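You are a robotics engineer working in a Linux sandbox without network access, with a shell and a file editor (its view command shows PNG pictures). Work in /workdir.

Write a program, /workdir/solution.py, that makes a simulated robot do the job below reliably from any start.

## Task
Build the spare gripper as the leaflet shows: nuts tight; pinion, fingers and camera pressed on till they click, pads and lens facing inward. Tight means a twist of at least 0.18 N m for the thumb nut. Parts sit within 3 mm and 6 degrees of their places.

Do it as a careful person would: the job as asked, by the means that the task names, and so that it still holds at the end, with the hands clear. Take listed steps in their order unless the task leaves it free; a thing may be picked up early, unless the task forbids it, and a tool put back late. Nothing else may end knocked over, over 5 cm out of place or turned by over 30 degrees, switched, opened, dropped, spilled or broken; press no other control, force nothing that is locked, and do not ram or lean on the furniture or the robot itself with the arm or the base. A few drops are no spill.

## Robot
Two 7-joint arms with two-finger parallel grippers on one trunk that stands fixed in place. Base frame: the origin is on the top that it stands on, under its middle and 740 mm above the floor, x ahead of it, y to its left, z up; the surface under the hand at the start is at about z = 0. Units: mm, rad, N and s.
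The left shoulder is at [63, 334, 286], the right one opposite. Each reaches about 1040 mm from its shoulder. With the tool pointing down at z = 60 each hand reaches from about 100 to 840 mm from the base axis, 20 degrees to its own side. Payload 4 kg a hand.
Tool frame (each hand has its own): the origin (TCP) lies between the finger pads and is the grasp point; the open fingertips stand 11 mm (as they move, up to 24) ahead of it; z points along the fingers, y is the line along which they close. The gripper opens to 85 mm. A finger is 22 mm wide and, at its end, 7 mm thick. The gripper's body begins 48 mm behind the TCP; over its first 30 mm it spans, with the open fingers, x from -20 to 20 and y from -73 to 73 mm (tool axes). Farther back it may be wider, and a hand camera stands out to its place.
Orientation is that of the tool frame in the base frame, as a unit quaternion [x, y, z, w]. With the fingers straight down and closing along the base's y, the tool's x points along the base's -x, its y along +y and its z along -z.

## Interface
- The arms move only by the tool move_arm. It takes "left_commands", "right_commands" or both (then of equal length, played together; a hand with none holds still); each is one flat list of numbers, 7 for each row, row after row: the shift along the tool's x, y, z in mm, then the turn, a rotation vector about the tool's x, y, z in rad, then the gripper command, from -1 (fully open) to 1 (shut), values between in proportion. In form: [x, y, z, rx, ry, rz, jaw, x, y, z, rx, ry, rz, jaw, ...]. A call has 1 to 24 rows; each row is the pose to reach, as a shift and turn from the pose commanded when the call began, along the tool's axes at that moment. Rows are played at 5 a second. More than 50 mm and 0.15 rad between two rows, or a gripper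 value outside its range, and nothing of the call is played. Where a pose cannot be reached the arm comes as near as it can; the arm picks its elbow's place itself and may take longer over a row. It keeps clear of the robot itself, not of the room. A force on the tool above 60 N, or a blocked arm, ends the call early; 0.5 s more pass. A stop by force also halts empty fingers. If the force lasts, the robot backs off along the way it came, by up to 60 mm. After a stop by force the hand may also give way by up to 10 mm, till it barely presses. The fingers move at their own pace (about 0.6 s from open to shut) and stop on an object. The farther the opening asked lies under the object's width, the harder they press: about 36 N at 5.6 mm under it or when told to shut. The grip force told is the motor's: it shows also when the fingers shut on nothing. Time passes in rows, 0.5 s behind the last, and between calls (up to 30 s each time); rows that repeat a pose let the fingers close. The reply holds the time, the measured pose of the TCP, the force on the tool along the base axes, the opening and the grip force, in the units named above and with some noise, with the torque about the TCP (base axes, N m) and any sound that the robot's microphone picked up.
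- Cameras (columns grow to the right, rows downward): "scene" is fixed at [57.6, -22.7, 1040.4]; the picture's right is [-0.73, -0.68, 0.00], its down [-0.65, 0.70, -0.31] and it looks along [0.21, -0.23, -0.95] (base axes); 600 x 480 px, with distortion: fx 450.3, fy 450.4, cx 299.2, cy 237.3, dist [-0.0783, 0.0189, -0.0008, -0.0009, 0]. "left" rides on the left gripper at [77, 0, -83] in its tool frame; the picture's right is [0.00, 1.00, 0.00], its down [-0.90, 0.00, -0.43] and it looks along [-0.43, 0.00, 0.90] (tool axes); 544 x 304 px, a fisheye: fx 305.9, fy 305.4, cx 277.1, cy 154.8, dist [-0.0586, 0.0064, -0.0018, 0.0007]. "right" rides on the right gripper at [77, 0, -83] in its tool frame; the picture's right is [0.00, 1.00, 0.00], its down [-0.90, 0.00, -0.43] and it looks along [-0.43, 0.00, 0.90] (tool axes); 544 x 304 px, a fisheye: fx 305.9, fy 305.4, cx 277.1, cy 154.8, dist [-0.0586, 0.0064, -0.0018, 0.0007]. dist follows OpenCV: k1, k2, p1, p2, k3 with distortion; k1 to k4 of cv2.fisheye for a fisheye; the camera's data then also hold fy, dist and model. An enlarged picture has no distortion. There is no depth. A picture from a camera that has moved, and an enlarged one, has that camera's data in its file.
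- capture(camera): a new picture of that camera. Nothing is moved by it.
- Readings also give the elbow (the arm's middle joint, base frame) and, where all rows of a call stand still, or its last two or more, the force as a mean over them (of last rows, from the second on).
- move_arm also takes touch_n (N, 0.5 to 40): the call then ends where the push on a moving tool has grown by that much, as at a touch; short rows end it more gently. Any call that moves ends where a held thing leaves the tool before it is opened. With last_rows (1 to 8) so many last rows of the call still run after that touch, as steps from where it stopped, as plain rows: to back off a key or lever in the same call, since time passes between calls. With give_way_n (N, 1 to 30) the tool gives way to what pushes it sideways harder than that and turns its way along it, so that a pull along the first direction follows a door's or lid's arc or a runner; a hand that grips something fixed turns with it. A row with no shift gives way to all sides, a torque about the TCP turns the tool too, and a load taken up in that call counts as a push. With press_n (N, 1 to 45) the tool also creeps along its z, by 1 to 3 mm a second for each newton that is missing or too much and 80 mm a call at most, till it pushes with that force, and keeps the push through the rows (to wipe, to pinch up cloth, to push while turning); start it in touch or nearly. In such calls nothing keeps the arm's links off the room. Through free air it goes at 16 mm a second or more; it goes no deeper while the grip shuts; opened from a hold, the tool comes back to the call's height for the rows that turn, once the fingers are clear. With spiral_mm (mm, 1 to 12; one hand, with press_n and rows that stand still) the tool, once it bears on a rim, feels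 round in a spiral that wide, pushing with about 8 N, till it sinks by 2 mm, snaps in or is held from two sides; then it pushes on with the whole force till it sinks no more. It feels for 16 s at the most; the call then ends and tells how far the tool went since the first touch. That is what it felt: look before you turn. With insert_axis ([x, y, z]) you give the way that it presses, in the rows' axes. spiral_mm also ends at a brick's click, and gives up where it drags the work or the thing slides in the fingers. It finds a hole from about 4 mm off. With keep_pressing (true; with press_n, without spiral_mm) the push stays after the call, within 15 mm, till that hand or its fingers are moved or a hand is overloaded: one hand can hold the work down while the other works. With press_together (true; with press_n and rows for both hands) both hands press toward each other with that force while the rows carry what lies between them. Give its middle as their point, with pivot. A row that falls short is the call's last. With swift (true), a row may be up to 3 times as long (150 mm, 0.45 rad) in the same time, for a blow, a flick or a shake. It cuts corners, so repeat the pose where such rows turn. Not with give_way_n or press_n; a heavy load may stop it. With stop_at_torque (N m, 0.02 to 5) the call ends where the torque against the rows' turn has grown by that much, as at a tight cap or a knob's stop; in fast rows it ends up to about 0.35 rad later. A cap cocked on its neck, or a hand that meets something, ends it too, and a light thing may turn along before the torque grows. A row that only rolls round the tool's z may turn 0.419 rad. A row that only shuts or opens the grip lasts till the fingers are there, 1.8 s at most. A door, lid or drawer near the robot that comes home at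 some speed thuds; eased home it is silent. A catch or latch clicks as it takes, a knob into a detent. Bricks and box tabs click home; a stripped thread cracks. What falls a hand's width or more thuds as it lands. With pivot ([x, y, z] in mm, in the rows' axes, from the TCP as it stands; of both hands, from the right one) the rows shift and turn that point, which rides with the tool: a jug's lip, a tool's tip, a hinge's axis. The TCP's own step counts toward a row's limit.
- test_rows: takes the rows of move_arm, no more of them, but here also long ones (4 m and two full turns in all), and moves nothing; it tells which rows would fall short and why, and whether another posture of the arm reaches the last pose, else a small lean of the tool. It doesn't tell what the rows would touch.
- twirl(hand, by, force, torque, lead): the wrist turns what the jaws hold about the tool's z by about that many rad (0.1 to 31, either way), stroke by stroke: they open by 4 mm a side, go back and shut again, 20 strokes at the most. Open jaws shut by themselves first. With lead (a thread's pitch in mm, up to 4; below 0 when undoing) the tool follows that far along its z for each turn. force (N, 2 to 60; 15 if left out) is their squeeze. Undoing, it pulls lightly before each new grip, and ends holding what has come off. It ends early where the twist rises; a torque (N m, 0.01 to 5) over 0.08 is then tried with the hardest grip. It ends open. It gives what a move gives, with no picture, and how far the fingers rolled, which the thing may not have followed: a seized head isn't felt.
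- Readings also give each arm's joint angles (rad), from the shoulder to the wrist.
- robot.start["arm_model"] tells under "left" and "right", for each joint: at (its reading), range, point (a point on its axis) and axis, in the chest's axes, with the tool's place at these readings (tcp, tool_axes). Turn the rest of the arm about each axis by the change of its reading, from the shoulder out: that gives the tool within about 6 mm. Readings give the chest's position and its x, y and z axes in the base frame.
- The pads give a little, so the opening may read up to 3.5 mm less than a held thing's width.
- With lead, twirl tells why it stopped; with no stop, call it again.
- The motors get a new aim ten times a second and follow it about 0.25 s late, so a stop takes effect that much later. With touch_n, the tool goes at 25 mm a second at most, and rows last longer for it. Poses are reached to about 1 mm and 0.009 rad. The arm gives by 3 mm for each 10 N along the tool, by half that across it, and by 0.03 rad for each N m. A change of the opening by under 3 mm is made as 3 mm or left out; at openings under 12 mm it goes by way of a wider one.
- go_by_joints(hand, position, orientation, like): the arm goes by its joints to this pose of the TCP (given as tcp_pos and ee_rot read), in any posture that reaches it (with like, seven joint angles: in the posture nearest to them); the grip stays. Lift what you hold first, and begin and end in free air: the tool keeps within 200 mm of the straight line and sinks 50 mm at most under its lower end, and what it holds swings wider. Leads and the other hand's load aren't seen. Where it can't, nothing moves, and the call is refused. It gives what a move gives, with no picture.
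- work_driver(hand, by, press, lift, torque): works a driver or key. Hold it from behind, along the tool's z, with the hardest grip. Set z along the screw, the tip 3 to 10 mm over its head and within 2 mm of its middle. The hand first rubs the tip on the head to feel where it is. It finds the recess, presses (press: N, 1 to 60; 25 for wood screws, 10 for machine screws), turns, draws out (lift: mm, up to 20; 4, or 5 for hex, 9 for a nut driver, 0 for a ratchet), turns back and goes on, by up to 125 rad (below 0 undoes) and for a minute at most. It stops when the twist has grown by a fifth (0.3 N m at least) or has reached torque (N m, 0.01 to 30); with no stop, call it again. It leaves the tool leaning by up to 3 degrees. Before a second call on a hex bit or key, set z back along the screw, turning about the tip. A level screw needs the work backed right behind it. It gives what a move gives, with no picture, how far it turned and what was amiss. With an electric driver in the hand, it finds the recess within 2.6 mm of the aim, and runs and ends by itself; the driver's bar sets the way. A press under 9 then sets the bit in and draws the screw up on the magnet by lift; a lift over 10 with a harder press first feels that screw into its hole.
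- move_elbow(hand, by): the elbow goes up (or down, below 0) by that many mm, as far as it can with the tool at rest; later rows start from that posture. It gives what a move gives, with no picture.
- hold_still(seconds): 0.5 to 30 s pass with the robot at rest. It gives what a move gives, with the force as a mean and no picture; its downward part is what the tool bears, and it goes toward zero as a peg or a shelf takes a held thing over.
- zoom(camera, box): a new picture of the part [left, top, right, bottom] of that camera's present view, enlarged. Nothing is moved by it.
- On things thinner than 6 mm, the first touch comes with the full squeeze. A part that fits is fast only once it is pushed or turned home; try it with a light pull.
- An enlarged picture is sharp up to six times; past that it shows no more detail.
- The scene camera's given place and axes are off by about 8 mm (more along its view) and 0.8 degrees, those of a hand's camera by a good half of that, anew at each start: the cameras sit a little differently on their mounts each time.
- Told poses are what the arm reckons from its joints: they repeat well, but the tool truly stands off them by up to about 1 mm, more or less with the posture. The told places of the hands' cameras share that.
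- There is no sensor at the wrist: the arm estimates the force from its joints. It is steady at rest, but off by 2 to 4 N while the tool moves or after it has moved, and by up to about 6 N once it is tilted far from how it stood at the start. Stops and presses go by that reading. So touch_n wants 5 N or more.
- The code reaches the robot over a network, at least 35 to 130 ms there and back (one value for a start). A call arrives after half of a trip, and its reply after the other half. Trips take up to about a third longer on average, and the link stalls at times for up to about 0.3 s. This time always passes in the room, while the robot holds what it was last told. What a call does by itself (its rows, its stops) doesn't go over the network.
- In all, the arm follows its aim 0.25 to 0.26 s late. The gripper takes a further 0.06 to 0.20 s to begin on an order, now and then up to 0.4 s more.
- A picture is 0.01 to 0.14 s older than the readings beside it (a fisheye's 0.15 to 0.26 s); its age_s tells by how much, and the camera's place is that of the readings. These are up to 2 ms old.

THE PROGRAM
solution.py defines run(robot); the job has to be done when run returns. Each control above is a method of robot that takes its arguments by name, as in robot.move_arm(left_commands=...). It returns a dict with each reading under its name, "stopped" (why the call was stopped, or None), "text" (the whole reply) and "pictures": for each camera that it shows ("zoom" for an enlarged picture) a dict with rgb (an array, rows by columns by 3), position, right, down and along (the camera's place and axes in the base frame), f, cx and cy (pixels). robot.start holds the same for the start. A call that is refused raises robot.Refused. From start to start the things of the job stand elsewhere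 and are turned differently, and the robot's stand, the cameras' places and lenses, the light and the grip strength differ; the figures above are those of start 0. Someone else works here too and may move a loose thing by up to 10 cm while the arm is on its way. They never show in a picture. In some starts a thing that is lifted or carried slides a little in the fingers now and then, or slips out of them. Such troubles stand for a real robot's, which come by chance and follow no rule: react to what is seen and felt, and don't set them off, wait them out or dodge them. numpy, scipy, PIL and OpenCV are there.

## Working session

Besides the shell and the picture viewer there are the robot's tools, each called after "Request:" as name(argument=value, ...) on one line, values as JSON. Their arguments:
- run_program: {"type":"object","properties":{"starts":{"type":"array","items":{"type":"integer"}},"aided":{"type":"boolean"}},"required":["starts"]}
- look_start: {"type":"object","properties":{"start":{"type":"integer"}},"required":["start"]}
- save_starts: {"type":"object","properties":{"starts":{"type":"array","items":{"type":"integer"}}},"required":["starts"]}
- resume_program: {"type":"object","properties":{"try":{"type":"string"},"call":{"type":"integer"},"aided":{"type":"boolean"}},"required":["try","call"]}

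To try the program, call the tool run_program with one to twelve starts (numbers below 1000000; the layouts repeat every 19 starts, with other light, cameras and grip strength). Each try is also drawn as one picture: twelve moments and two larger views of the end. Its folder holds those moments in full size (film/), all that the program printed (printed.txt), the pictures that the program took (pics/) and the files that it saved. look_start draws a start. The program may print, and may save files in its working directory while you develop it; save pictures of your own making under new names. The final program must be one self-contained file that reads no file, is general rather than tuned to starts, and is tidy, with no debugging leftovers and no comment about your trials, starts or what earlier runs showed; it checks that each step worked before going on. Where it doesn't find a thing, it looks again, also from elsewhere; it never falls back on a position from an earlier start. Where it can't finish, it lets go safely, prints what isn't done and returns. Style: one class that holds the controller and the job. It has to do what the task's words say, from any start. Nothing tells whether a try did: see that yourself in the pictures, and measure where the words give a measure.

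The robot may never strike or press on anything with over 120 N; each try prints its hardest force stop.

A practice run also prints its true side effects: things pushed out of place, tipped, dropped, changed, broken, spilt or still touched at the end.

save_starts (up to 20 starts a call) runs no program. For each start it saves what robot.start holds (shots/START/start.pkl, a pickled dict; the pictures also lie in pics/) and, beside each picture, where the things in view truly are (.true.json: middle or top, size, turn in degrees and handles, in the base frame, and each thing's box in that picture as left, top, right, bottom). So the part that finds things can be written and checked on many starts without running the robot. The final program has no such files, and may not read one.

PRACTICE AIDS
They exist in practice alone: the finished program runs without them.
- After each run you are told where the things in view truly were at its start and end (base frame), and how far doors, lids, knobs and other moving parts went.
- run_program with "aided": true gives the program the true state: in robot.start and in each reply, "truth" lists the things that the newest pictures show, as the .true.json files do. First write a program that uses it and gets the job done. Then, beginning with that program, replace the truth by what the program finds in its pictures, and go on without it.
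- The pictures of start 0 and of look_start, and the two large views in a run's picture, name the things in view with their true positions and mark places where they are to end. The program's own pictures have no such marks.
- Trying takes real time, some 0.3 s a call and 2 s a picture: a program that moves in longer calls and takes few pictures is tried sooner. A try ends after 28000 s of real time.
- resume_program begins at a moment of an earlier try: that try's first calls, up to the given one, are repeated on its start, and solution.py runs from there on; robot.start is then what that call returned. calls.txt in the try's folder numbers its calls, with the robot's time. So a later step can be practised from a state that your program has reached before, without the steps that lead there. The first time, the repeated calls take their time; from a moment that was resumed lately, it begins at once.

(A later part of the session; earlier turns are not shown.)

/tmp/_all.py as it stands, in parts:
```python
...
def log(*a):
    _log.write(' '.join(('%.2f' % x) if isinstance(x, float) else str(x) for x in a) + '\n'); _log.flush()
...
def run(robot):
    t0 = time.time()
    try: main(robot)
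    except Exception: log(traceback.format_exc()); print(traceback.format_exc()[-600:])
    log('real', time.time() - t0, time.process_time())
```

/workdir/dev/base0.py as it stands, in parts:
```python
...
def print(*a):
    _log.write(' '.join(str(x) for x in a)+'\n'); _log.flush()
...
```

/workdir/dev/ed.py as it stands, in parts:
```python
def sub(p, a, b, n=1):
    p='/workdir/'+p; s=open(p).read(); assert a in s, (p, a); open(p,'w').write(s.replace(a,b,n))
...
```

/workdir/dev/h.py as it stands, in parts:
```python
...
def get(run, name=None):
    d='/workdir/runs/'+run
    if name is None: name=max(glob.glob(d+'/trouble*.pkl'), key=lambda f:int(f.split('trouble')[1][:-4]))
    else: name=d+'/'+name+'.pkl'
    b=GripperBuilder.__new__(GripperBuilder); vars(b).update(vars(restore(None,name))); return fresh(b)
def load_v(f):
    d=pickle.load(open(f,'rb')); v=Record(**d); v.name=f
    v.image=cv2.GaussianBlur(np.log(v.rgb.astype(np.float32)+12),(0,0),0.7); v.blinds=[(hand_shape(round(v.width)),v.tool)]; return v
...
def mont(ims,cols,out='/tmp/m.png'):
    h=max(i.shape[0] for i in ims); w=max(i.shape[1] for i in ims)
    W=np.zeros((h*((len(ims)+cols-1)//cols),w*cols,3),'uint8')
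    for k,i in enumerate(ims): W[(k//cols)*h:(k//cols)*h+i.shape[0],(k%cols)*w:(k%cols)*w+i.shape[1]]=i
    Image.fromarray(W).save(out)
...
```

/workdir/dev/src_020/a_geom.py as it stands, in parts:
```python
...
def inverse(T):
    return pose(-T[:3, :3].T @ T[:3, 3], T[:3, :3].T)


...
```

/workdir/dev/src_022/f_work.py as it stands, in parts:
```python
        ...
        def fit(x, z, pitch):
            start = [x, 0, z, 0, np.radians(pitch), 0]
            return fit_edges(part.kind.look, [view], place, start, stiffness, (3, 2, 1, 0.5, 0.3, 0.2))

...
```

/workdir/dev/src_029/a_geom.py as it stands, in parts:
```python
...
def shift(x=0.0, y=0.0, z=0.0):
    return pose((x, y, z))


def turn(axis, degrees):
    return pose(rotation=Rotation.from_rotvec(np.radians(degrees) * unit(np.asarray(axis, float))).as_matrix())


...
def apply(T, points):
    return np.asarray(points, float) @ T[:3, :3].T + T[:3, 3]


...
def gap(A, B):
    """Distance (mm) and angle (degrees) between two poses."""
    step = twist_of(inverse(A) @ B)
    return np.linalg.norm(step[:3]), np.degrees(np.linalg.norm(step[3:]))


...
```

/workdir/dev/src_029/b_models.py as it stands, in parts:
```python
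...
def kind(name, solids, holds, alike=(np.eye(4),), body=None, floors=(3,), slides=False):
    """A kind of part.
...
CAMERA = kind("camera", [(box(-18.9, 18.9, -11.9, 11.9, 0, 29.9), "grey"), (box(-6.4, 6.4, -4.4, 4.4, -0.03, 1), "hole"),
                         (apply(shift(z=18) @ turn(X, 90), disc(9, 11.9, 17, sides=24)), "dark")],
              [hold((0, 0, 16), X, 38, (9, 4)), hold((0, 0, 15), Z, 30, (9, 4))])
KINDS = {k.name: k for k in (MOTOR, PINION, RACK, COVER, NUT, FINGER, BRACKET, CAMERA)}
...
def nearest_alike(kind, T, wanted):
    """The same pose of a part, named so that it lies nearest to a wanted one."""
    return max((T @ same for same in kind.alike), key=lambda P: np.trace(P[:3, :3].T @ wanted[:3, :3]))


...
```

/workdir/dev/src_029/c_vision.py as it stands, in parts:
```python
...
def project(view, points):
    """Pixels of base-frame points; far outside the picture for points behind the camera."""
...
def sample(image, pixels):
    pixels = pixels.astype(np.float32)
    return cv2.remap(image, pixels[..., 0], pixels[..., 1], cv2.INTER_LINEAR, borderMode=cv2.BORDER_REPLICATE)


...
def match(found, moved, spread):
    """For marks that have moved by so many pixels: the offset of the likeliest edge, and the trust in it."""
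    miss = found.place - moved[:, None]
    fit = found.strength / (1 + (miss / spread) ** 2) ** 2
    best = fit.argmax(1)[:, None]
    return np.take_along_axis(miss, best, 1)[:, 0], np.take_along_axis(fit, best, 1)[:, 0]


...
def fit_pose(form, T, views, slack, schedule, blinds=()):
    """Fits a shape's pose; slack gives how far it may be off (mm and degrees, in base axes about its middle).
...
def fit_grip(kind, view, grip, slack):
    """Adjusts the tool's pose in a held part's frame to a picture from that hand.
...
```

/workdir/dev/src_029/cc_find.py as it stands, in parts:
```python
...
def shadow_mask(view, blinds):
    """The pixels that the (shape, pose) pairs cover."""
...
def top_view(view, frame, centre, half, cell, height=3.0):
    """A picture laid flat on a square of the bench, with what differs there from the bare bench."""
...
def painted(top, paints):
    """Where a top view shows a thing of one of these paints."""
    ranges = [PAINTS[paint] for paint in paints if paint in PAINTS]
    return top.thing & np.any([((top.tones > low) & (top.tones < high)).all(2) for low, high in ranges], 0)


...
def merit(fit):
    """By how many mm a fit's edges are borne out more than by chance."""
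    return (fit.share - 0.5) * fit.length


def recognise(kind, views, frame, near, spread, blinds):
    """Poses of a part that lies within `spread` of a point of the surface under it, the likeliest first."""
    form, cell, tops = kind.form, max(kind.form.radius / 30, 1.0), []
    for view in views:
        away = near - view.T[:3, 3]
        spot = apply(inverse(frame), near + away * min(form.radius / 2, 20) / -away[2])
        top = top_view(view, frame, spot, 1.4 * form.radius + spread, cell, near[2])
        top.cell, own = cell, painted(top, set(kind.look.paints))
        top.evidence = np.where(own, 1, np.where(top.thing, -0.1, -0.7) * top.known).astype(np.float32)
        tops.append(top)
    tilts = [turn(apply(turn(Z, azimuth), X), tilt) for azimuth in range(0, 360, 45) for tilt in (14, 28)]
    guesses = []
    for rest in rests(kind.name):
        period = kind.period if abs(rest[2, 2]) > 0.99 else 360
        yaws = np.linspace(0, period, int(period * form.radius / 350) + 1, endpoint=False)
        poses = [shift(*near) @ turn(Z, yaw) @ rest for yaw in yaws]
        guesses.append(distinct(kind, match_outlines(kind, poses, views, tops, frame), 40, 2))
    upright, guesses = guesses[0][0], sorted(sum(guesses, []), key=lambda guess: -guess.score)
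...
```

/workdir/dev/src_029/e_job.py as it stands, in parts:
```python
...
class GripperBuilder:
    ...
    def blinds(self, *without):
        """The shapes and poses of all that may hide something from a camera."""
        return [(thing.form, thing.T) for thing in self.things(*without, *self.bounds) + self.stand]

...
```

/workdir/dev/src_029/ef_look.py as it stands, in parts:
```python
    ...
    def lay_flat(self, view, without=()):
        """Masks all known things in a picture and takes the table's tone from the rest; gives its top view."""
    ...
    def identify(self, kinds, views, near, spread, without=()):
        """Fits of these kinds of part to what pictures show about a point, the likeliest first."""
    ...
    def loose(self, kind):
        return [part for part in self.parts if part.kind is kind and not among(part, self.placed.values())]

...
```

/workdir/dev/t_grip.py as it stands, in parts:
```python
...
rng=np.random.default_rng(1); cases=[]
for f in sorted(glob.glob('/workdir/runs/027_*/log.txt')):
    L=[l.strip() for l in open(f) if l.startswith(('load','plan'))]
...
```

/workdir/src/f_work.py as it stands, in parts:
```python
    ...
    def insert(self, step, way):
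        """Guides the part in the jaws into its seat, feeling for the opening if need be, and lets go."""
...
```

View /tmp/m.png

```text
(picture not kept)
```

```bash
cd /workdir; cat src/c_vision.py
```

```text
# ---------------------------------------------------------------- pictures and edge fitting

def make_view(picture, mount=np.eye(4)):
    """A picture with its camera; mount corrects the camera's told place."""
    axes = Rotation.from_matrix(np.c_[picture["right"], picture["down"], picture["along"]]).as_matrix()
    told = pose(picture["position"], axes)
    image = cv2.GaussianBlur(np.log(picture["rgb"].astype(np.float32) + 12), (0, 0), 0.7)
    return Record(rgb=picture["rgb"], image=image, told=told, T=told @ mount, model=picture.get("model"),
                  f=np.array([picture["f"], picture.get("fy", picture["f"])]),
                  centre=np.array([picture["cx"], picture["cy"]]), dist=picture.get("dist"),
                  size=np.array(picture["rgb"].shape[1::-1]), blinds=[])


def project(view, points):
    """Pixels of base-frame points; far outside the picture for points behind the camera."""
    local = apply(inverse(view.T), points)
    xy = local[..., :2] / np.maximum(local[..., 2:], 1e-3)
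    r = np.maximum(np.linalg.norm(xy, axis=-1, keepdims=True), 1e-9)
    if view.model == "fisheye":
        a, k = np.arctan(r), view.dist
        xy = xy / r * a * (1 + k[0] * a ** 2 + k[1] * a ** 4 + k[2] * a ** 6 + k[3] * a ** 8)
    elif view.model == "radial":
        xy = xy * (1 + view.dist[0] * np.minimum(r, 1.2) ** 2 + view.dist[1] * np.minimum(r, 1.2) ** 4)
    return np.clip(np.where(local[..., 2:] > 1, xy * view.f + view.centre, -1e4), -1e4, 1e4)


def within(view, pixels, margin=0.0):
    return ((pixels >= margin) & (pixels <= view.size - 1 - margin)).all(-1)


def sample(image, pixels):
    pixels = pixels.astype(np.float32)
    return cv2.remap(image, pixels[..., 0], pixels[..., 1], cv2.INTER_LINEAR, borderMode=cv2.BORDER_REPLICATE)


def hidden(view, points, blinds):
    """Which points lie behind one of the (shape, pose) pairs."""
    behind = np.zeros(len(points), bool)
    for form, T in blinds:
        back = inverse(T)
        eye = apply(back, view.T[:3, 3])
        rays = apply(back, points) - eye
        to_middle = form.middle - eye
        near = np.flatnonzero(np.linalg.norm(np.cross(unit(rays), to_middle), axis=1) < form.radius)
        if len(near):
            behind[near] |= cast(form, eye, rays[near])[0] < 1 - 0.5 / np.linalg.norm(rays[near], axis=1)
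    return behind


def outline(form, T, view, blinds=(), spacing=7.0):
    """Points on those edges of a shape that the view should show, about `spacing` pixels apart."""
    eye = apply(inverse(T), view.T[:3, 3])
    a, b = form.corners[form.edges[:, 0]], form.corners[form.edges[:, 1]]
    scale = view.f[0] / np.linalg.norm(form.middle - eye)
    length = np.linalg.norm(np.cross(b - a, unit((a + b) / 2 - eye)), axis=1) * scale
    counts = np.where(length > 3.5, np.maximum(np.round(length / spacing), 1), 0).astype(int)
    edge = np.repeat(np.arange(len(a)), counts)
    part = (np.arange(len(edge)) - np.repeat(np.cumsum(counts) - counts, counts) + 0.5) / counts[edge]
    points = a[edge] + part[:, None] * (b - a)[edge]
    keep = within(view, project(view, apply(T, points)), 4)
    points, along = points[keep], unit((b - a)[edge[keep]])
    rays = points - eye
    aside = unit(np.cross(rays, along)) * max(0.12, 0.5 / scale)
    (t0, f0), (t1, f1) = cast(form, eye, rays - aside), cast(form, eye, rays + aside)
    far = np.linalg.norm(rays, axis=1)
    d0, d1 = (np.minimum(t0, 9) - 1) * far, (np.minimum(t1, 9) - 1) * far
    slack = 0.5 + 4 * np.linalg.norm(aside, axis=1)
    bend = (form.planes[f0, :3] * form.planes[f1, :3]).sum(1)
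    rim = np.isinf(t0) != np.isinf(t1)
    step = (np.abs(d0 - d1) > 2 * slack) & (np.abs(form.planes[f0] - form.planes[f1]).max(1) > 0.05)
    painted = form.paints[f0] != form.paints[f1]
    keep = (np.abs(np.minimum(d0, d1)) < slack) & (rim | step | painted | (bend < 0.8))
    keep[keep] = ~hidden(view, apply(T, points[keep]), list(view.blinds) + list(blinds))
    return Record(points=points[keep], along=along[keep])


def find_edges(view, marks, T, reach):
    """Looks across each mark for the picture's edges, up to `reach` pixels to either side."""
    pixels = project(view, apply(T, marks.points))
    tangent = unit(project(view, apply(T, marks.points + 0.2 * marks.along)) - pixels)
    normal = tangent[:, ::-1] * [1, -1]
    offsets = np.arange(-reach - 2, reach + 3, dtype=float)
    line = pixels[:, None] + offsets[:, None] * normal[:, None]
    profile = sum(sample(view.image, line + k * tangent[:, None]) for k in (-2.4, -1.2, 0, 1.2, 2.4)) / 5
    slope = np.linalg.norm(profile[:, 2:] - profile[:, :-2], axis=2) / 2
    before, here, after = slope[:, :-2], slope[:, 1:-1], slope[:, 2:]
    place = offsets[2:-2] + 0.5 * (before - after) / np.minimum(before - 2 * here + after, -1e-9)
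    ground = np.percentile(slope, 25, axis=1)[:, None]
    strength = np.where((here >= before) & (here > after), np.clip((here - 1.5 * ground - 0.008) / 0.05, 0, 1), 0)
    strength = np.where(here > 0.3 * ndimage.maximum_filter1d(here, 9, axis=1), strength, 0)
    return Record(pixels=pixels, normal=normal, place=np.where(strength > 0, place, 0), strength=strength)


def match(found, moved, spread):
    """For marks that have moved by so many pixels: the offset of the likeliest edge, and the trust in it."""
    miss = found.place - moved[:, None]
    fit = found.strength / (1 + (miss / spread) ** 2) ** 2
    best = fit.argmax(1)[:, None]
    return np.take_along_axis(miss, best, 1)[:, 0], np.take_along_axis(fit, best, 1)[:, 0]


def fit_edges(form, views, place, start, stiffness, schedule, blinds=()):
    """Adjusts numbers till a shape's edges lie on those of the pictures.

    place(numbers, view) gives the shape's pose and the camera's; stiffness holds the numbers near zero;
    schedule lists the search widths in mm. Returns the numbers, the share of the edges that were met,
    and the length of all edges in view.
    """
    numbers = np.array(start, float)
    share = length = 0.0

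    def pixels(values, view, marks):
        T, view.T = place(values, view)
        return project(view, apply(T, marks.points))

    for width in schedule:
        sights, length = [], 0.0
        for view in views:
            T, view.T = place(numbers, view)
            scale = view.f[0] / np.linalg.norm(apply(T, form.middle) - view.T[:3, 3])
            spacing = max(7.0, form.radius * scale / 30)
            marks = outline(form, T, view, blinds, spacing)
            if len(marks.points) > 5:
                length += len(marks.points) * spacing / scale
                reach = int(np.clip(width * scale * 1.5, 4, 60))
                found = find_edges(view, marks, T, reach)
                slopes = np.stack([((pixels(numbers + d, view, marks) - found.pixels) * found.normal).sum(1) / 1e-4
                                   for d in 1e-4 * np.eye(len(numbers))], 1)
                sights.append((found, slopes, max(width * scale, 1.6)))
        if not sights:
            break
        change = np.zeros(len(numbers))
        for narrowing in (1.0, 1.0, 0.8, 0.6, 0.5):
            firmness, pull, met = np.diag(stiffness + 1e-9), -stiffness * (numbers + change), []
            for found, slopes, spread in sights:
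                moved = slopes @ change
                miss, trust = match(found, moved, spread * narrowing)
                weight = trust / (spread * narrowing) ** 2 / 4
                firmness += (slopes.T * weight) @ slopes
                pull += slopes.T @ (weight * miss)
                met.append(np.sqrt(match(found, moved, max(spread, 2.0))[1]))
            change += np.linalg.solve(firmness, pull)
        numbers += change
        share = float(np.concatenate(met).mean())
    for view in views:
        view.T = place(numbers, view)[1]
    return numbers, share, length


def fit_pose(form, T, views, slack, schedule, blinds=()):
    """Fits a shape's pose; slack gives how far it may be off (mm and degrees, in base axes about its middle).

    Of several pictures each may see it shifted a little, since the arm's readings are off with its posture.
    """
    middle = shift(*apply(T, form.middle))
    local, count = inverse(middle) @ T, len(views) if len(views) > 1 else 0
    stiffness = 1 / np.r_[np.array(slack) * np.r_[1, 1, 1, [np.pi / 180] * 3], [0.6] * 2 * count] ** 2
    order = {id(view): k for k, view in enumerate(views)}

    def place(numbers, view):
        aside = view.T[:3, :2] @ numbers[6:].reshape(-1, 2)[order[id(view)]] if count else np.zeros(3)
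        return shift(*aside) @ middle @ twist(numbers) @ local, view.T

    numbers, share, length = fit_edges(form, views, place, np.zeros(len(stiffness)), stiffness, schedule, blinds)
    return Record(T=middle @ twist(numbers) @ local, share=share, length=length)


def edge_maps(view, reach):
    """For six directions: how clear an edge lies across that direction within `reach` pixels of each pixel."""
    gx, gy = (cv2.Sobel(view.image, cv2.CV_32F, *order) / 8 for order in ((1, 0), (0, 1)))
    xx, xy, yy = (gx * gx).sum(2), (gx * gy).sum(2), (gy * gy).sum(2)
    slope = np.sqrt(cv2.GaussianBlur(xx + yy, (0, 0), 1))
    strength = np.clip((slope - 1.5 * np.median(slope) - 0.008) / 0.04, 0, 1)
    direction = np.arctan2(cv2.GaussianBlur(2 * xy, (0, 0), 1), cv2.GaussianBlur(xx - yy, (0, 0), 1))
    brush = cv2.getStructuringElement(cv2.MORPH_ELLIPSE, (2 * int(reach) + 1,) * 2)
    return np.array([cv2.GaussianBlur(cv2.dilate(strength * (np.cos(direction - k * np.pi / 3) > 0.77), brush), (0, 0),
                                      max(reach / 2, 0.8)) for k in range(6)])


def edge_scores(view, maps, marks, T, shifts):
    """For each shift of a shape's pose: the summed strength of the picture's edges under its marks."""
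    points = apply(T, marks.points)
    tangent = project(view, apply(T, marks.points + 0.2 * marks.along)) - project(view, points)
    bins = np.round(np.arctan2(tangent[:, 0], -tangent[:, 1]) * 6 / np.pi).astype(int) % 6
    pixels = np.clip(project(view, points + shifts[:, None]).round().astype(int), 0, view.size - 1)
    return maps[bins, pixels[..., 1], pixels[..., 0]].sum(1)


def fit_mount(sights):
    """The camera's pose on the hand from pictures of the pads, and the share of their edges that it explains."""
    pad = shape(moved(shift(y=-5.5, z=-tip(11)), pad_solids(11)))
    grid, scores = np.mgrid[-14:15, -14:15, -18:19:2].reshape(3, -1).T, 0
    for view in sights:
        view.T = CAMERA_PLACE
        marks = outline(pad, view.pad, view, spacing=20)
        scores = scores + edge_scores(view, edge_maps(view, view.f[0] / 200), marks, view.pad, -grid @ CAMERA_TURN.T)
    step, share, _ = fit_edges(pad, sights, lambda s, view: (view.pad, CAMERA_PLACE @ twist(s)),
                               np.r_[grid[scores.argmax()], 0, 0, 0], 1 / np.repeat([8, 0.012], 3) ** 2,
                               (2, 1, 0.6, 0.4, 0.3))
    return CAMERA_PLACE @ twist(step), share


def fit_grip(kind, view, grip, slack):
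    """Adjusts the tool's pose in a held part's frame to a picture from that hand.

    The part may shift and swing between the pads by about `slack`. One picture tells little about its distance,
    so a shift along the line of sight is allowed for but not believed.
    """
    centre = shift(z=tip(view.width) - 8)
    sight = unit(centre[:3, 3] - CAMERA_PLACE[:3, 3])
    spin = np.abs(grip[2, :3]) * 8 * (len(kind.alike) > 4)
    stiffness = 1 / np.r_[0.6 * slack, 0.2, slack, np.radians(np.maximum([1.5, 1.5 * slack, 0.8], spin)), 0.5] ** 2

    def held(numbers):
        return centre @ twist(numbers) @ inverse(centre) @ inverse(grip)

    numbers, share, length = fit_edges(kind.look, [view], lambda n, _: (view.tool @ shift(*n[6] * sight) @ held(n), view.T),
                                       np.zeros(7), stiffness, (2, 1.4, 1, 0.6, 0.4, 0.4))
    return Record(grip=inverse(held(numbers)), share=share, length=length)


def find_grip(kind, view, grip):
    """The same for a part that may have slid or swung far between the jaws."""
    centre, edges, guesses = shift(z=tip(view.width) - 8), edge_maps(view, view.f[0] / 110), []
    shifts = np.mgrid[-7.5:8:1.5, 0:1, -7.5:8:1.5].reshape(3, -1).T
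    for x, z, pitch in itertools.product((-15, 0, 15), (0, 15), range(-84, 85, 6)):
        held = shift(x, 0, z) @ centre @ turn(Y, pitch) @ inverse(centre) @ inverse(grip)
        marks = outline(kind.look, view.tool @ held, view, spacing=12)
        if len(marks.points) > 5:
            scores = edge_scores(view, edges, marks, view.tool @ held, shifts @ view.tool[:3, :3].T)
            guesses.append((scores.max() - 0.5 * len(marks.points), inverse(shift(*shifts[scores.argmax()]) @ held)))
    starts = [guess for _, guess in sorted(guesses, key=lambda guess: -guess[0])[:8]]
    starts += [grip @ shift(*drop * unit(view.tool[2, :3] * [1, 0, 1])) for drop in (0, 2, 4, 7, 10, 14, 18)]
    fits = [fit_grip(kind, view, start, 2.5) for start in starts]
    return max(fits, key=lambda fit: merit(fit) - np.dot(gap(fit.grip, grip), (0.3, 0.5)))
```

```bash
cd /workdir; cat > dev/t_twin.py <<'EOF'
exec(open('/workdir/dev/h.py').read())
import re
from multiprocessing import Pool
C=shift(z=14.95)
TW=[C@turn(a,180)@inverse(C) for a in (X,Y,Z)]
def job(run):
    out=[]
    L=open(run+'/log.txt').read().split('\n')
    for i,l in enumerate(L):
        m=re.match(r'fit (\d+) camera',l)
        if m:
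            fs=sorted(glob.glob(run+'/f%03d_*_camera.v'%int(m[1])))
            V=[load_v(f) for f in fs]
            if not V: continue
            T=V[0].fit
            r=[fit_pose(CAMERA.look,T@t,V,[4,4,4,6,6,6],(2,1,.7,.4)) for t in [np.eye(4)]+TW]
            out.append('%s fit%s n%d %s | %s'%(run[-11:],m[1],len(V),' '.join('%.2f/%3.0f'%(f.share,merit(f)) for f in r),L[i+1][-45:] if L[i+1].startswith('LOC') else ''))
        m=re.match(r'load (\d+) ',l)
        if m and glob.glob(run+'/f%03d_load_camera.v'%int(m[1])):
            v=load_v(run+'/f%03d_load_camera.v'%int(m[1])); g=inverse(v.fit)@v.tool
            r=[fit_grip(CAMERA,v,inverse(t)@g,.3) for t in [np.eye(4)]+TW]
            out.append('%s load%s    %s'%(run[-11:],m[1],' '.join('%.2f/%3.0f'%(f.share,merit(f)) for f in r)))
        m=re.match(r'CHECK (\d+) camera',l)
        if m:
            V=[load_v(f) for f in sorted(glob.glob(run+'/f%03d_*_check.v'%int(m[1])))]
            r=[fit_pose(CAMERA.look,V[0].fit@t,V,[2,2,3,2,2,4],(2,1,.7,.5)) for t in [np.eye(4)]+TW]
            out.append('%s check%s   %s'%(run[-11:],m[1],' '.join('%.2f/%3.0f'%(f.share,merit(f)) for f in r)))
    return out
with Pool(4) as p:
    for o in p.map(job,sorted(glob.glob('/workdir/runs/029_*'))): print('\n'.join(o))
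EOF
nproc; OMP_NUM_THREADS=1 python dev/t_twin.py
```

```text
2
029_start62 fit123 n2 0.88/172 0.62/ 66 0.65/ 80 0.73/104 | 8.76  15.12] tilt 0 TRUE [0.6 0.4 0.3] tilt 0
029_start62 fit124 n1 0.91/ 93 0.72/ 50 0.62/ 33 0.84/ 65 | 
029_start62 load125    0.90/ 93 0.74/ 50 0.61/ 28 0.86/ 63
029_start62 load128    0.90/ 92 0.76/ 54 0.62/ 30 0.88/ 66
029_start62 check130   0.94/190 0.63/ 68 0.68/ 90 0.78/125
029_start64 fit114 n2 0.74/105 0.70/ 95 0.63/ 71 0.89/161 | 2  15.74] tilt 1 TRUE [-3.5  3.9 -0.2] tilt 0
029_start64 fit115 n1 0.83/ 64 0.60/ 27 0.72/ 49 0.89/ 90 | 
029_start64 load116    0.82/ 55 0.54/ 11 0.69/ 38 0.83/ 83
029_start64 load119    0.90/ 70 0.66/ 41 0.76/ 54 0.84/ 85
029_start64 check121   0.81/146 0.71/109 0.64/ 78 0.92/189
029_start65 fit120 n2 0.88/187 0.63/ 75 0.66/ 89 0.74/117 |    14.81] tilt 0 TRUE [-0.1  0.1  0.2] tilt 0
029_start65 fit121 n1 0.92/ 96 0.74/ 53 0.61/ 30 0.87/ 71 | 
029_start65 load122    0.83/ 83 0.67/ 38 0.56/ 17 0.78/ 53
029_start65 load125    0.85/ 89 0.70/ 44 0.56/ 16 0.82/ 61
029_start65 check127   0.92/197 0.65/ 80 0.68/101 0.76/123
029_start67 fit117 n2 0.87/151 0.62/ 65 0.69/ 93 0.73/100 | 2.77  21.43] tilt 0 TRUE [0.7 0.  0.2] tilt 0
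029_start67 fit118 n1 0.95/ 86 0.63/ 34 0.77/ 59 0.75/ 56 | 
029_start67 load119    0.92/ 74 0.57/ 17 0.75/ 52 0.69/ 45
029_start67 load122    0.93/ 75 0.59/ 22 0.76/ 53 0.70/ 46
029_start67 check124   0.93/178 0.65/ 79 0.74/119 0.81/136
029_start71 fit113 n2 0.75/117 0.56/ 32 0.57/ 37 0.64/ 63 | 1.71  20.53] tilt 0 TRUE [0.1 0.  0.6] tilt 0
029_start71 fit114 n1 0.83/ 74 0.66/ 36 0.61/ 29 0.76/ 50 | 
029_start71 load115    0.84/ 84 0.76/ 53 0.65/ 38 0.89/ 68
029_start71 load118    0.84/ 86 0.73/ 49 0.59/ 26 0.84/ 61
029_start71 check120   0.87/172 0.64/ 74 0.67/ 95 0.73/111
029_start74 fit118 n2 0.92/187 0.62/ 71 0.72/114 0.75/123 | 5  21.43] tilt 0 TRUE [ 0.5 -0.4  0.2] tilt 0
029_start74 fit119 n1 0.95/ 87 0.60/ 26 0.77/ 59 0.73/ 50 | 
029_start74 load120    0.94/ 77 0.55/ 12 0.75/ 52 0.69/ 43
029_start74 load123    0.94/ 78 0.57/ 18 0.76/ 53 0.69/ 44
029_start74 check125   0.93/192 0.62/ 62 0.64/ 78 0.74/104
029_start75 fit123 n2 0.87/197 0.66/ 85 0.60/ 62 0.74/114 |    14.43] tilt 0 TRUE [-0.5 -0.7  0.9] tilt 0
029_start75 fit124 n1 0.85/ 83 0.66/ 35 0.55/ 13 0.75/ 49 | 
029_start75 load125    0.83/ 80 0.66/ 36 0.52/  6 0.77/ 51
029_start75 load128    0.85/ 86 0.70/ 45 0.55/ 13 0.82/ 61
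029_start75 check130   0.90/174 0.59/ 44 0.64/ 71 0.74/104
029_start78 fit119 n2 0.79/129 0.61/ 52 0.58/ 41 0.69/ 79 | 5.34  15.55] tilt 0 TRUE [0.3 0.2 0.2] tilt 0
029_start78 fit120 n1 0.85/ 67 0.58/ 20 0.69/ 42 0.68/ 39 | 
029_start78 load121    0.81/ 58 0.53/  8 0.69/ 42 0.62/ 30
029_start78 load124    0.90/ 71 0.59/ 23 0.74/ 49 0.70/ 46
029_start78 check126   0.85/158 0.64/ 81 0.68/ 97 0.71/ 98
029_start79 fit160 n2 0.83/148 0.63/ 64 0.61/ 60 0.72/ 93 |    15.62] tilt 0 TRUE [-0.3  0.3  0.1] tilt 0
029_start79 fit161 n1 0.94/ 84 0.60/ 25 0.75/ 56 0.72/ 52 | 
029_start79 load162    0.71/ 38 0.43/-19 0.58/ 18 0.50/  0
029_start79 load165    0.85/ 60 0.51/  2 0.69/ 38 0.60/ 23
029_start79 check167   0.93/206 0.69/ 99 0.67/ 95 0.78/126
029_start85 fit112 n2 0.90/166 0.65/ 78 0.71/102 0.74/104 | 9.69  15.04] tilt 0 TRUE [0.7 0.  1. ] tilt 0
029_start85 fit113 n1 0.94/ 86 0.62/ 33 0.76/ 58 0.74/ 53 | 
029_start85 load114    0.93/ 76 0.57/ 17 0.75/ 52 0.70/ 47
029_start85 load117    0.92/ 73 0.58/ 21 0.74/ 50 0.67/ 41
029_start85 check119   0.87/171 0.63/ 73 0.66/ 86 0.71/ 96
029_start87 fit116 n2 0.87/177 0.65/ 78 0.64/ 77 0.74/108 |  18.9 ] tilt 12 TRUE [-0.5 -0.6  0. ] tilt 12
029_start87 fit117 n1 0.92/ 92 0.70/ 45 0.63/ 33 0.80/ 58 | 
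029_start87 load118    0.83/ 80 0.71/ 42 0.55/ 12 0.83/ 58
029_start87 load121    0.84/ 82 0.69/ 43 0.54/ 11 0.79/ 56
029_start87 check123   0.88/178 0.62/ 63 0.66/ 85 0.73/110
029_start91 fit147 n2 0.89/144 0.65/ 69 0.66/ 70 0.78/105 | 2  15.95] tilt 0 TRUE [-0.9 -0.  -0.6] tilt 0
029_start91 fit148 n1 0.91/ 80 0.61/ 28 0.74/ 52 0.72/ 49 | 
029_start91 load149    0.93/ 74 0.57/ 19 0.76/ 54 0.70/ 46
029_start91 load152    0.93/ 75 0.59/ 23 0.75/ 53 0.70/ 46
029_start91 check154   0.94/192 0.69/105 0.72/119 0.77/124
```

```bash
cd /workdir; cat > /tmp/t1.py <<'EOF'
exec(open('/workdir/dev/h.py').read())
run='/workdir/runs/029_start64'
b=get('029_start64','bracket')
V=[load_v(f) for f in sorted(glob.glob(run+'/f113_*_ident.v'))]
part=b.loose(CAMERA)[0]
near=apply(part.T,part.form.corners).mean(0); near[2]=3
ims=[]
for v in V:
    b.lay_flat(v,(part,))
    away=near-v.T[:3,3]; spot=apply(inverse(b.site),near+away*min(CAMERA.form.radius/2,20)/-away[2])
    top=top_view(v,b.site,spot,1.4*CAMERA.form.radius+25,1,3)
    own=painted(top,set(CAMERA.look.paints))
    rgb=sample(v.rgb,project(v,top.points))
    ims+= [cv2.resize(x,None,fx=2,fy=2,interpolation=0) for x in (rgb,np.dstack([own*255,top.thing*255,top.known*255]).astype('uint8'))]
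    m=sample(shadow_mask(v,[(CAMERA.look,part.T)]),project(v,top.points))>.5
    print(v.table,np.percentile(top.tones[m],[10,50,90],axis=0), np.percentile(top.tones[~m&top.known],[10,50,90],axis=0))
mont(ims,4)
EOF
python /tmp/t1.py
```

```text
[ 4.82 -0.19  0.01] [[-0.69  0.08 -0.02]
 [-0.03  0.2  -0.01]
 [ 0.    0.21 -0.  ]] [[-0.46 -0.02 -0.  ]
 [ 0.01 -0.    0.  ]
 [ 0.07  0.03  0.01]]
[ 4.83 -0.21  0.01] [[-0.52  0.09 -0.02]
 [ 0.    0.22 -0.02]
 [ 0.02  0.22 -0.01]] [[-0.31 -0.01 -0.  ]
 [ 0.01 -0.    0.  ]
 [ 0.06  0.04  0.01]]
```

View /tmp/m.png

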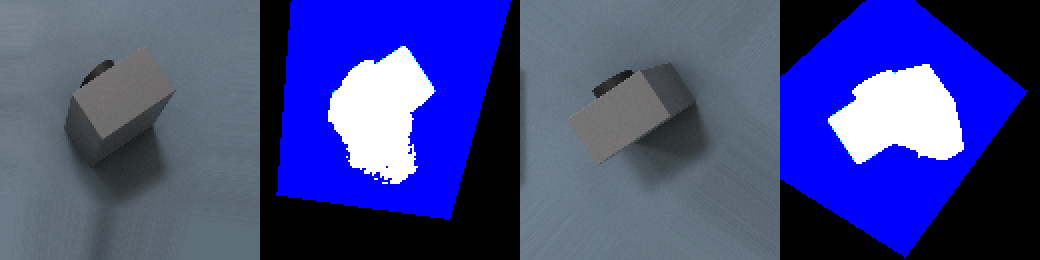

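```bash
cd /workdir; ls dev; cat > dev/t_loc.py <<'EOF'
exec(open('/workdir/dev/h.py').read())
import re
from multiprocessing import Pool
if os.environ.get('PATCH'): exec(open(os.environ['PATCH']).read())
def job(run):
    out=[]; L=open(run+'/log.txt').read().split('\n'); state=None
    for i,l in enumerate(L):
        m=re.match(r'SAVED (\S+(?: [a-z]+)?) call',l)
        if m and not m[1].startswith('noplan'): state=m[1].replace(' ','_')
        if l.startswith('LOCATED') and L[i-1].startswith('fit') and L[i-2].startswith('ident') and state:
            n,name=L[i-1].split()[1:3]; k=int(L[i-2].split()[1]); kind=KINDS[name]
            V=[load_v(f) for f in sorted(glob.glob(run+'/f%03d_*_ident.v'%k))]
            A=load_v(sorted(glob.glob(run+'/f%03d_*.v'%int(n)))[0]).fit; B=V[0].fit
            b=get(run.split('/')[-1],state)
            near=apply(b.site,np.array([float(x) for x in re.search(r'\[(.*?)\]',L[i-2])[1].split()]))
            drop=[p for p in b.loose(kind) if np.linalg.norm(apply(p.T,kind.form.middle)-near)<30]
            ref=max([fit_pose(kind.look,T,V,[2,2,2,3,3,3],(1,.5,.4),b.blinds(*drop)) for T in (A,B) if T is not None],key=merit)
            C=shift(*kind.look.solids[0][0].mean(0))
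            tws=[C@turn(a,180)@inverse(C) for a in (X,Y,Z)]
            tf=[fit_pose(kind.look,ref.T@t,V,[4,4,4,6,6,6],(2,1,.7,.4),b.blinds(*drop)) for t in tws] if 'tw' in sys.argv else []
            tf=[merit(f) for f in tf if gap(nearest_alike(kind,f.T,ref.T),ref.T)[1]>20]
            F=b.identify([kind],V,near,25,tuple(drop)) if 'id' in sys.argv else []
            g=gap(nearest_alike(kind,F[0].T,ref.T),ref.T) if F else (99,99)
            out.append((run[-11:],k,name,ref.share,merit(ref),max(tf+[-99]),F[0].share if F else 0,merit(F[0]) if F else 0,*g))
    return out
with Pool(2) as p: R=sum(p.map(job,sorted(glob.glob('/workdir/runs/029_*')+glob.glob('/workdir/runs/027_*')),1),[])
print(len(R))
for r in R:
    if ('id' in sys.argv and (r[8]>3 or r[9]>8)) or r[5]>0.75*r[4]: print('%s %d %s ref %.2f/%.0f twin %.0f ident %.2f/%.0f gap %.1f %.0f'%r)
for k in KINDS: print(k, np.round(np.percentile([r[5]/r[4] for r in R if r[2]==k],[50,90,100]),2), np.round(np.percentile([r[3] for r in R if r[2]==k],[0,10,50]),2))
EOF
time OMP_NUM_THREADS=1 python dev/t_loc.py id tw
```

```text
base0.py
build.py
ctx.sh
devrun.py
e1.py
e2.py
e3.py
e4.py
e5.py
ed.py
h.py
lg.sh
m_dims.py
m_finger.py
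m_gather.py
m_housing.py
m_housing2.py
m_pads.py
m_pads2.py
m_parts.py
mont.py
poses.pkl
s_fing.py
src_020
src_022
src_027
src_029
t1.py
t2.py
t3.py
t4.py
t5.py
t6.py
t_bench.py
t_blob.py
t_grip.py
t_leaf.py
t_plan.py
t_rec.py
t_route.py
t_twin.py
tools.py
x1.py
x2.py
x3.py
x4.py
x5.py
335
027_start57 114 finger ref 0.84/161 twin 74 ident 0.47/-4 gap 90.5 172
027_start68 21 motor ref 0.88/357 twin -95 ident 0.52/15 gap 33.4 170
029_start62 32 motor ref 0.84/263 twin -27 ident 0.35/-88 gap 22.1 121
029_start64 113 camera ref 0.74/105 twin 161 ident 0.53/14 gap 16.8 178
motor [-0.15 -0.02  0.11] [0.74 0.84 0.88]
pinion [-0.39 -0.36 -0.35] [0.92 0.92 0.94]
rack [-0.08  0.03  0.07] [0.8  0.81 0.84]
cover [-0.16 -0.15 -0.14] [0.84 0.88 0.92]
nut [0.26 0.33 0.39] [0.9  0.93 0.96]
finger [-0.03  0.09  0.51] [0.76 0.8  0.87]
bracket [0.51 0.62 0.64] [0.88 0.89 0.92]
camera [0.63 0.71 1.53] [0.74 0.8  0.87]
real	4m18.399s
user	8m9.801s
sys	0m3.950s
```

```bash
cd /workdir; cat > /tmp/t1.py <<'EOF'
exec(open('/workdir/dev/h.py').read())
import re
ims=[]
for run,k,name in (('027_start57',114,'finger'),('027_start68',21,'motor'),('029_start62',32,'motor')):
    L=open('/workdir/runs/'+run+'/log.txt').read().split('\n'); state=None
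    for i,l in enumerate(L):
        m=re.match(r'SAVED (\S+(?: [a-z]+)?) call',l)
        if m and not m[1].startswith('noplan'): state=m[1].replace(' ','_')
        if l.startswith('ident %d '%k): print(l); print(L[i+2]); break
    b=get(run,state); kind=KINDS[name]
    V=[load_v(f) for f in sorted(glob.glob('/workdir/runs/'+run+'/f%03d_*_ident.v'%k))]
    near=apply(b.site,np.array([float(x) for x in re.search(r'\[(.*?)\]',l)[1].split()]))
    drop=[p for p in b.loose(kind) if np.linalg.norm(apply(p.T,kind.form.middle)-near)<30]; near[2]=3
    for v in V:
        b.lay_flat(v,tuple(drop))
        away=near-v.T[:3,3]; spot=apply(inverse(b.site),near+away*min(kind.form.radius/2,20)/-away[2])
        top=top_view(v,b.site,spot,1.4*kind.form.radius+25,1,3)
        own=painted(top,set(kind.look.paints))
        rgb=sample(v.rgb,project(v,top.points))
        ims+= [cv2.resize(x,(220,220),interpolation=0) for x in (rgb,np.dstack([own*255,top.thing*255,top.known*255]).astype('uint8'))]
mont(ims,4)
EOF
python /tmp/t1.py
```

```text
ident 114 [ 28.  -0. 106.] ['finger'] finger -0.21/-0 finger 0.27/-4 TRUE [ 22.4 -24.6  76.3] tilt 0 cpu 0.72
LOCATED finger [ 30.34   0.08 113.05] tilt 0 TRUE [ 0.2  0.2 -1.1] tilt 0
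ident 21 [-311.  -14.   39.] ['motor'] motor 0.47/-25 motor 0.43/-57 TRUE [-2.2  2.2  9.3] tilt 10 cpu 1.17
LOCATED motor [-312.51  -14.67   28.33] tilt 9 TRUE [-0.1  0.6 -0.4] tilt 10
ident 32 [-313.   38.   40.] ['motor'] motor 0.34/-92 motor 0.26/-157 TRUE [-1.8  3.3 16.3] tilt 0 cpu 1.32
LOCATED motor [-312.01   37.93   30.56] tilt 0 TRUE [ 0.1  0.1 -1. ] tilt 0
```

View /tmp/m.png

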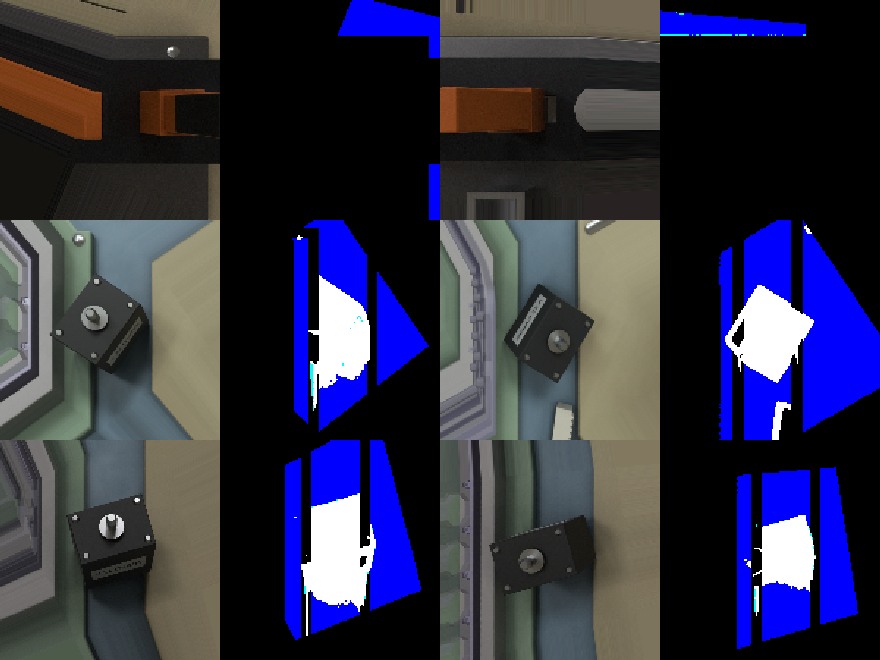

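```bash
cd /workdir; cat dev/ed.py; python - <<'EOF'
import sys; sys.path.insert(0,'dev')
from ed import *
sub('src/cc_find.py','''        top.cell, own = cell, painted(top, set(kind.look.paints))
        top.evidence = np.where(own, 1, np.where(top.thing, -0.1, -0.7) * top.known).astype(np.float32)
''','''        own = painted(top, set(kind.look.paints))
        shaded = (-0.85 < top.odd[..., 0]) & (top.odd[..., 0] < -0.15) & (np.abs(top.odd[..., 1]) < 0.14)
        top.cell = cell
        top.evidence = np.select([own & shaded, own, top.thing, top.known], [0.2, 1, -0.1, -0.7]).astype(np.float32)
''')
EOF
time OMP_NUM_THREADS=1 python dev/t_loc.py id
```

```text
def sub(p, a, b, n=1):
    p='/workdir/'+p; s=open(p).read(); assert a in s, (p, a); open(p,'w').write(s.replace(a,b,n))
def cut(p, a, b, new):
    p='/workdir/'+p; s=open(p).read(); i=s.index(a); j=s.index(b,i+1) if b else len(s); open(p,'w').write(s[:i]+new+s[j:])
335
027_start57 114 finger ref 0.84/161 twin -99 ident -0.17/-14 gap 66.6 105
027_start68 21 motor ref 0.88/357 twin -99 ident 0.52/16 gap 33.4 170
029_start62 32 motor ref 0.84/263 twin -99 ident 0.38/-60 gap 24.2 88
029_start64 113 camera ref 0.74/105 twin -99 ident 0.89/161 gap 0.1 180
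motor [-0.29 -0.24 -0.23] [0.74 0.84 0.88]
pinion [-0.39 -0.36 -0.35] [0.92 0.92 0.94]
rack [-0.37 -0.33 -0.3 ] [0.8  0.81 0.84]
cover [-0.16 -0.15 -0.14] [0.84 0.88 0.92]
nut [-0.81 -0.78 -0.76] [0.9  0.93 0.96]
finger [-0.4  -0.32 -0.3 ] [0.76 0.8  0.87]
bracket [-0.77 -0.72 -0.7 ] [0.88 0.89 0.92]
camera [-0.62 -0.52 -0.5 ] [0.74 0.8  0.87]
real	3m49.731s
user	7m16.523s
sys	0m3.634s
```

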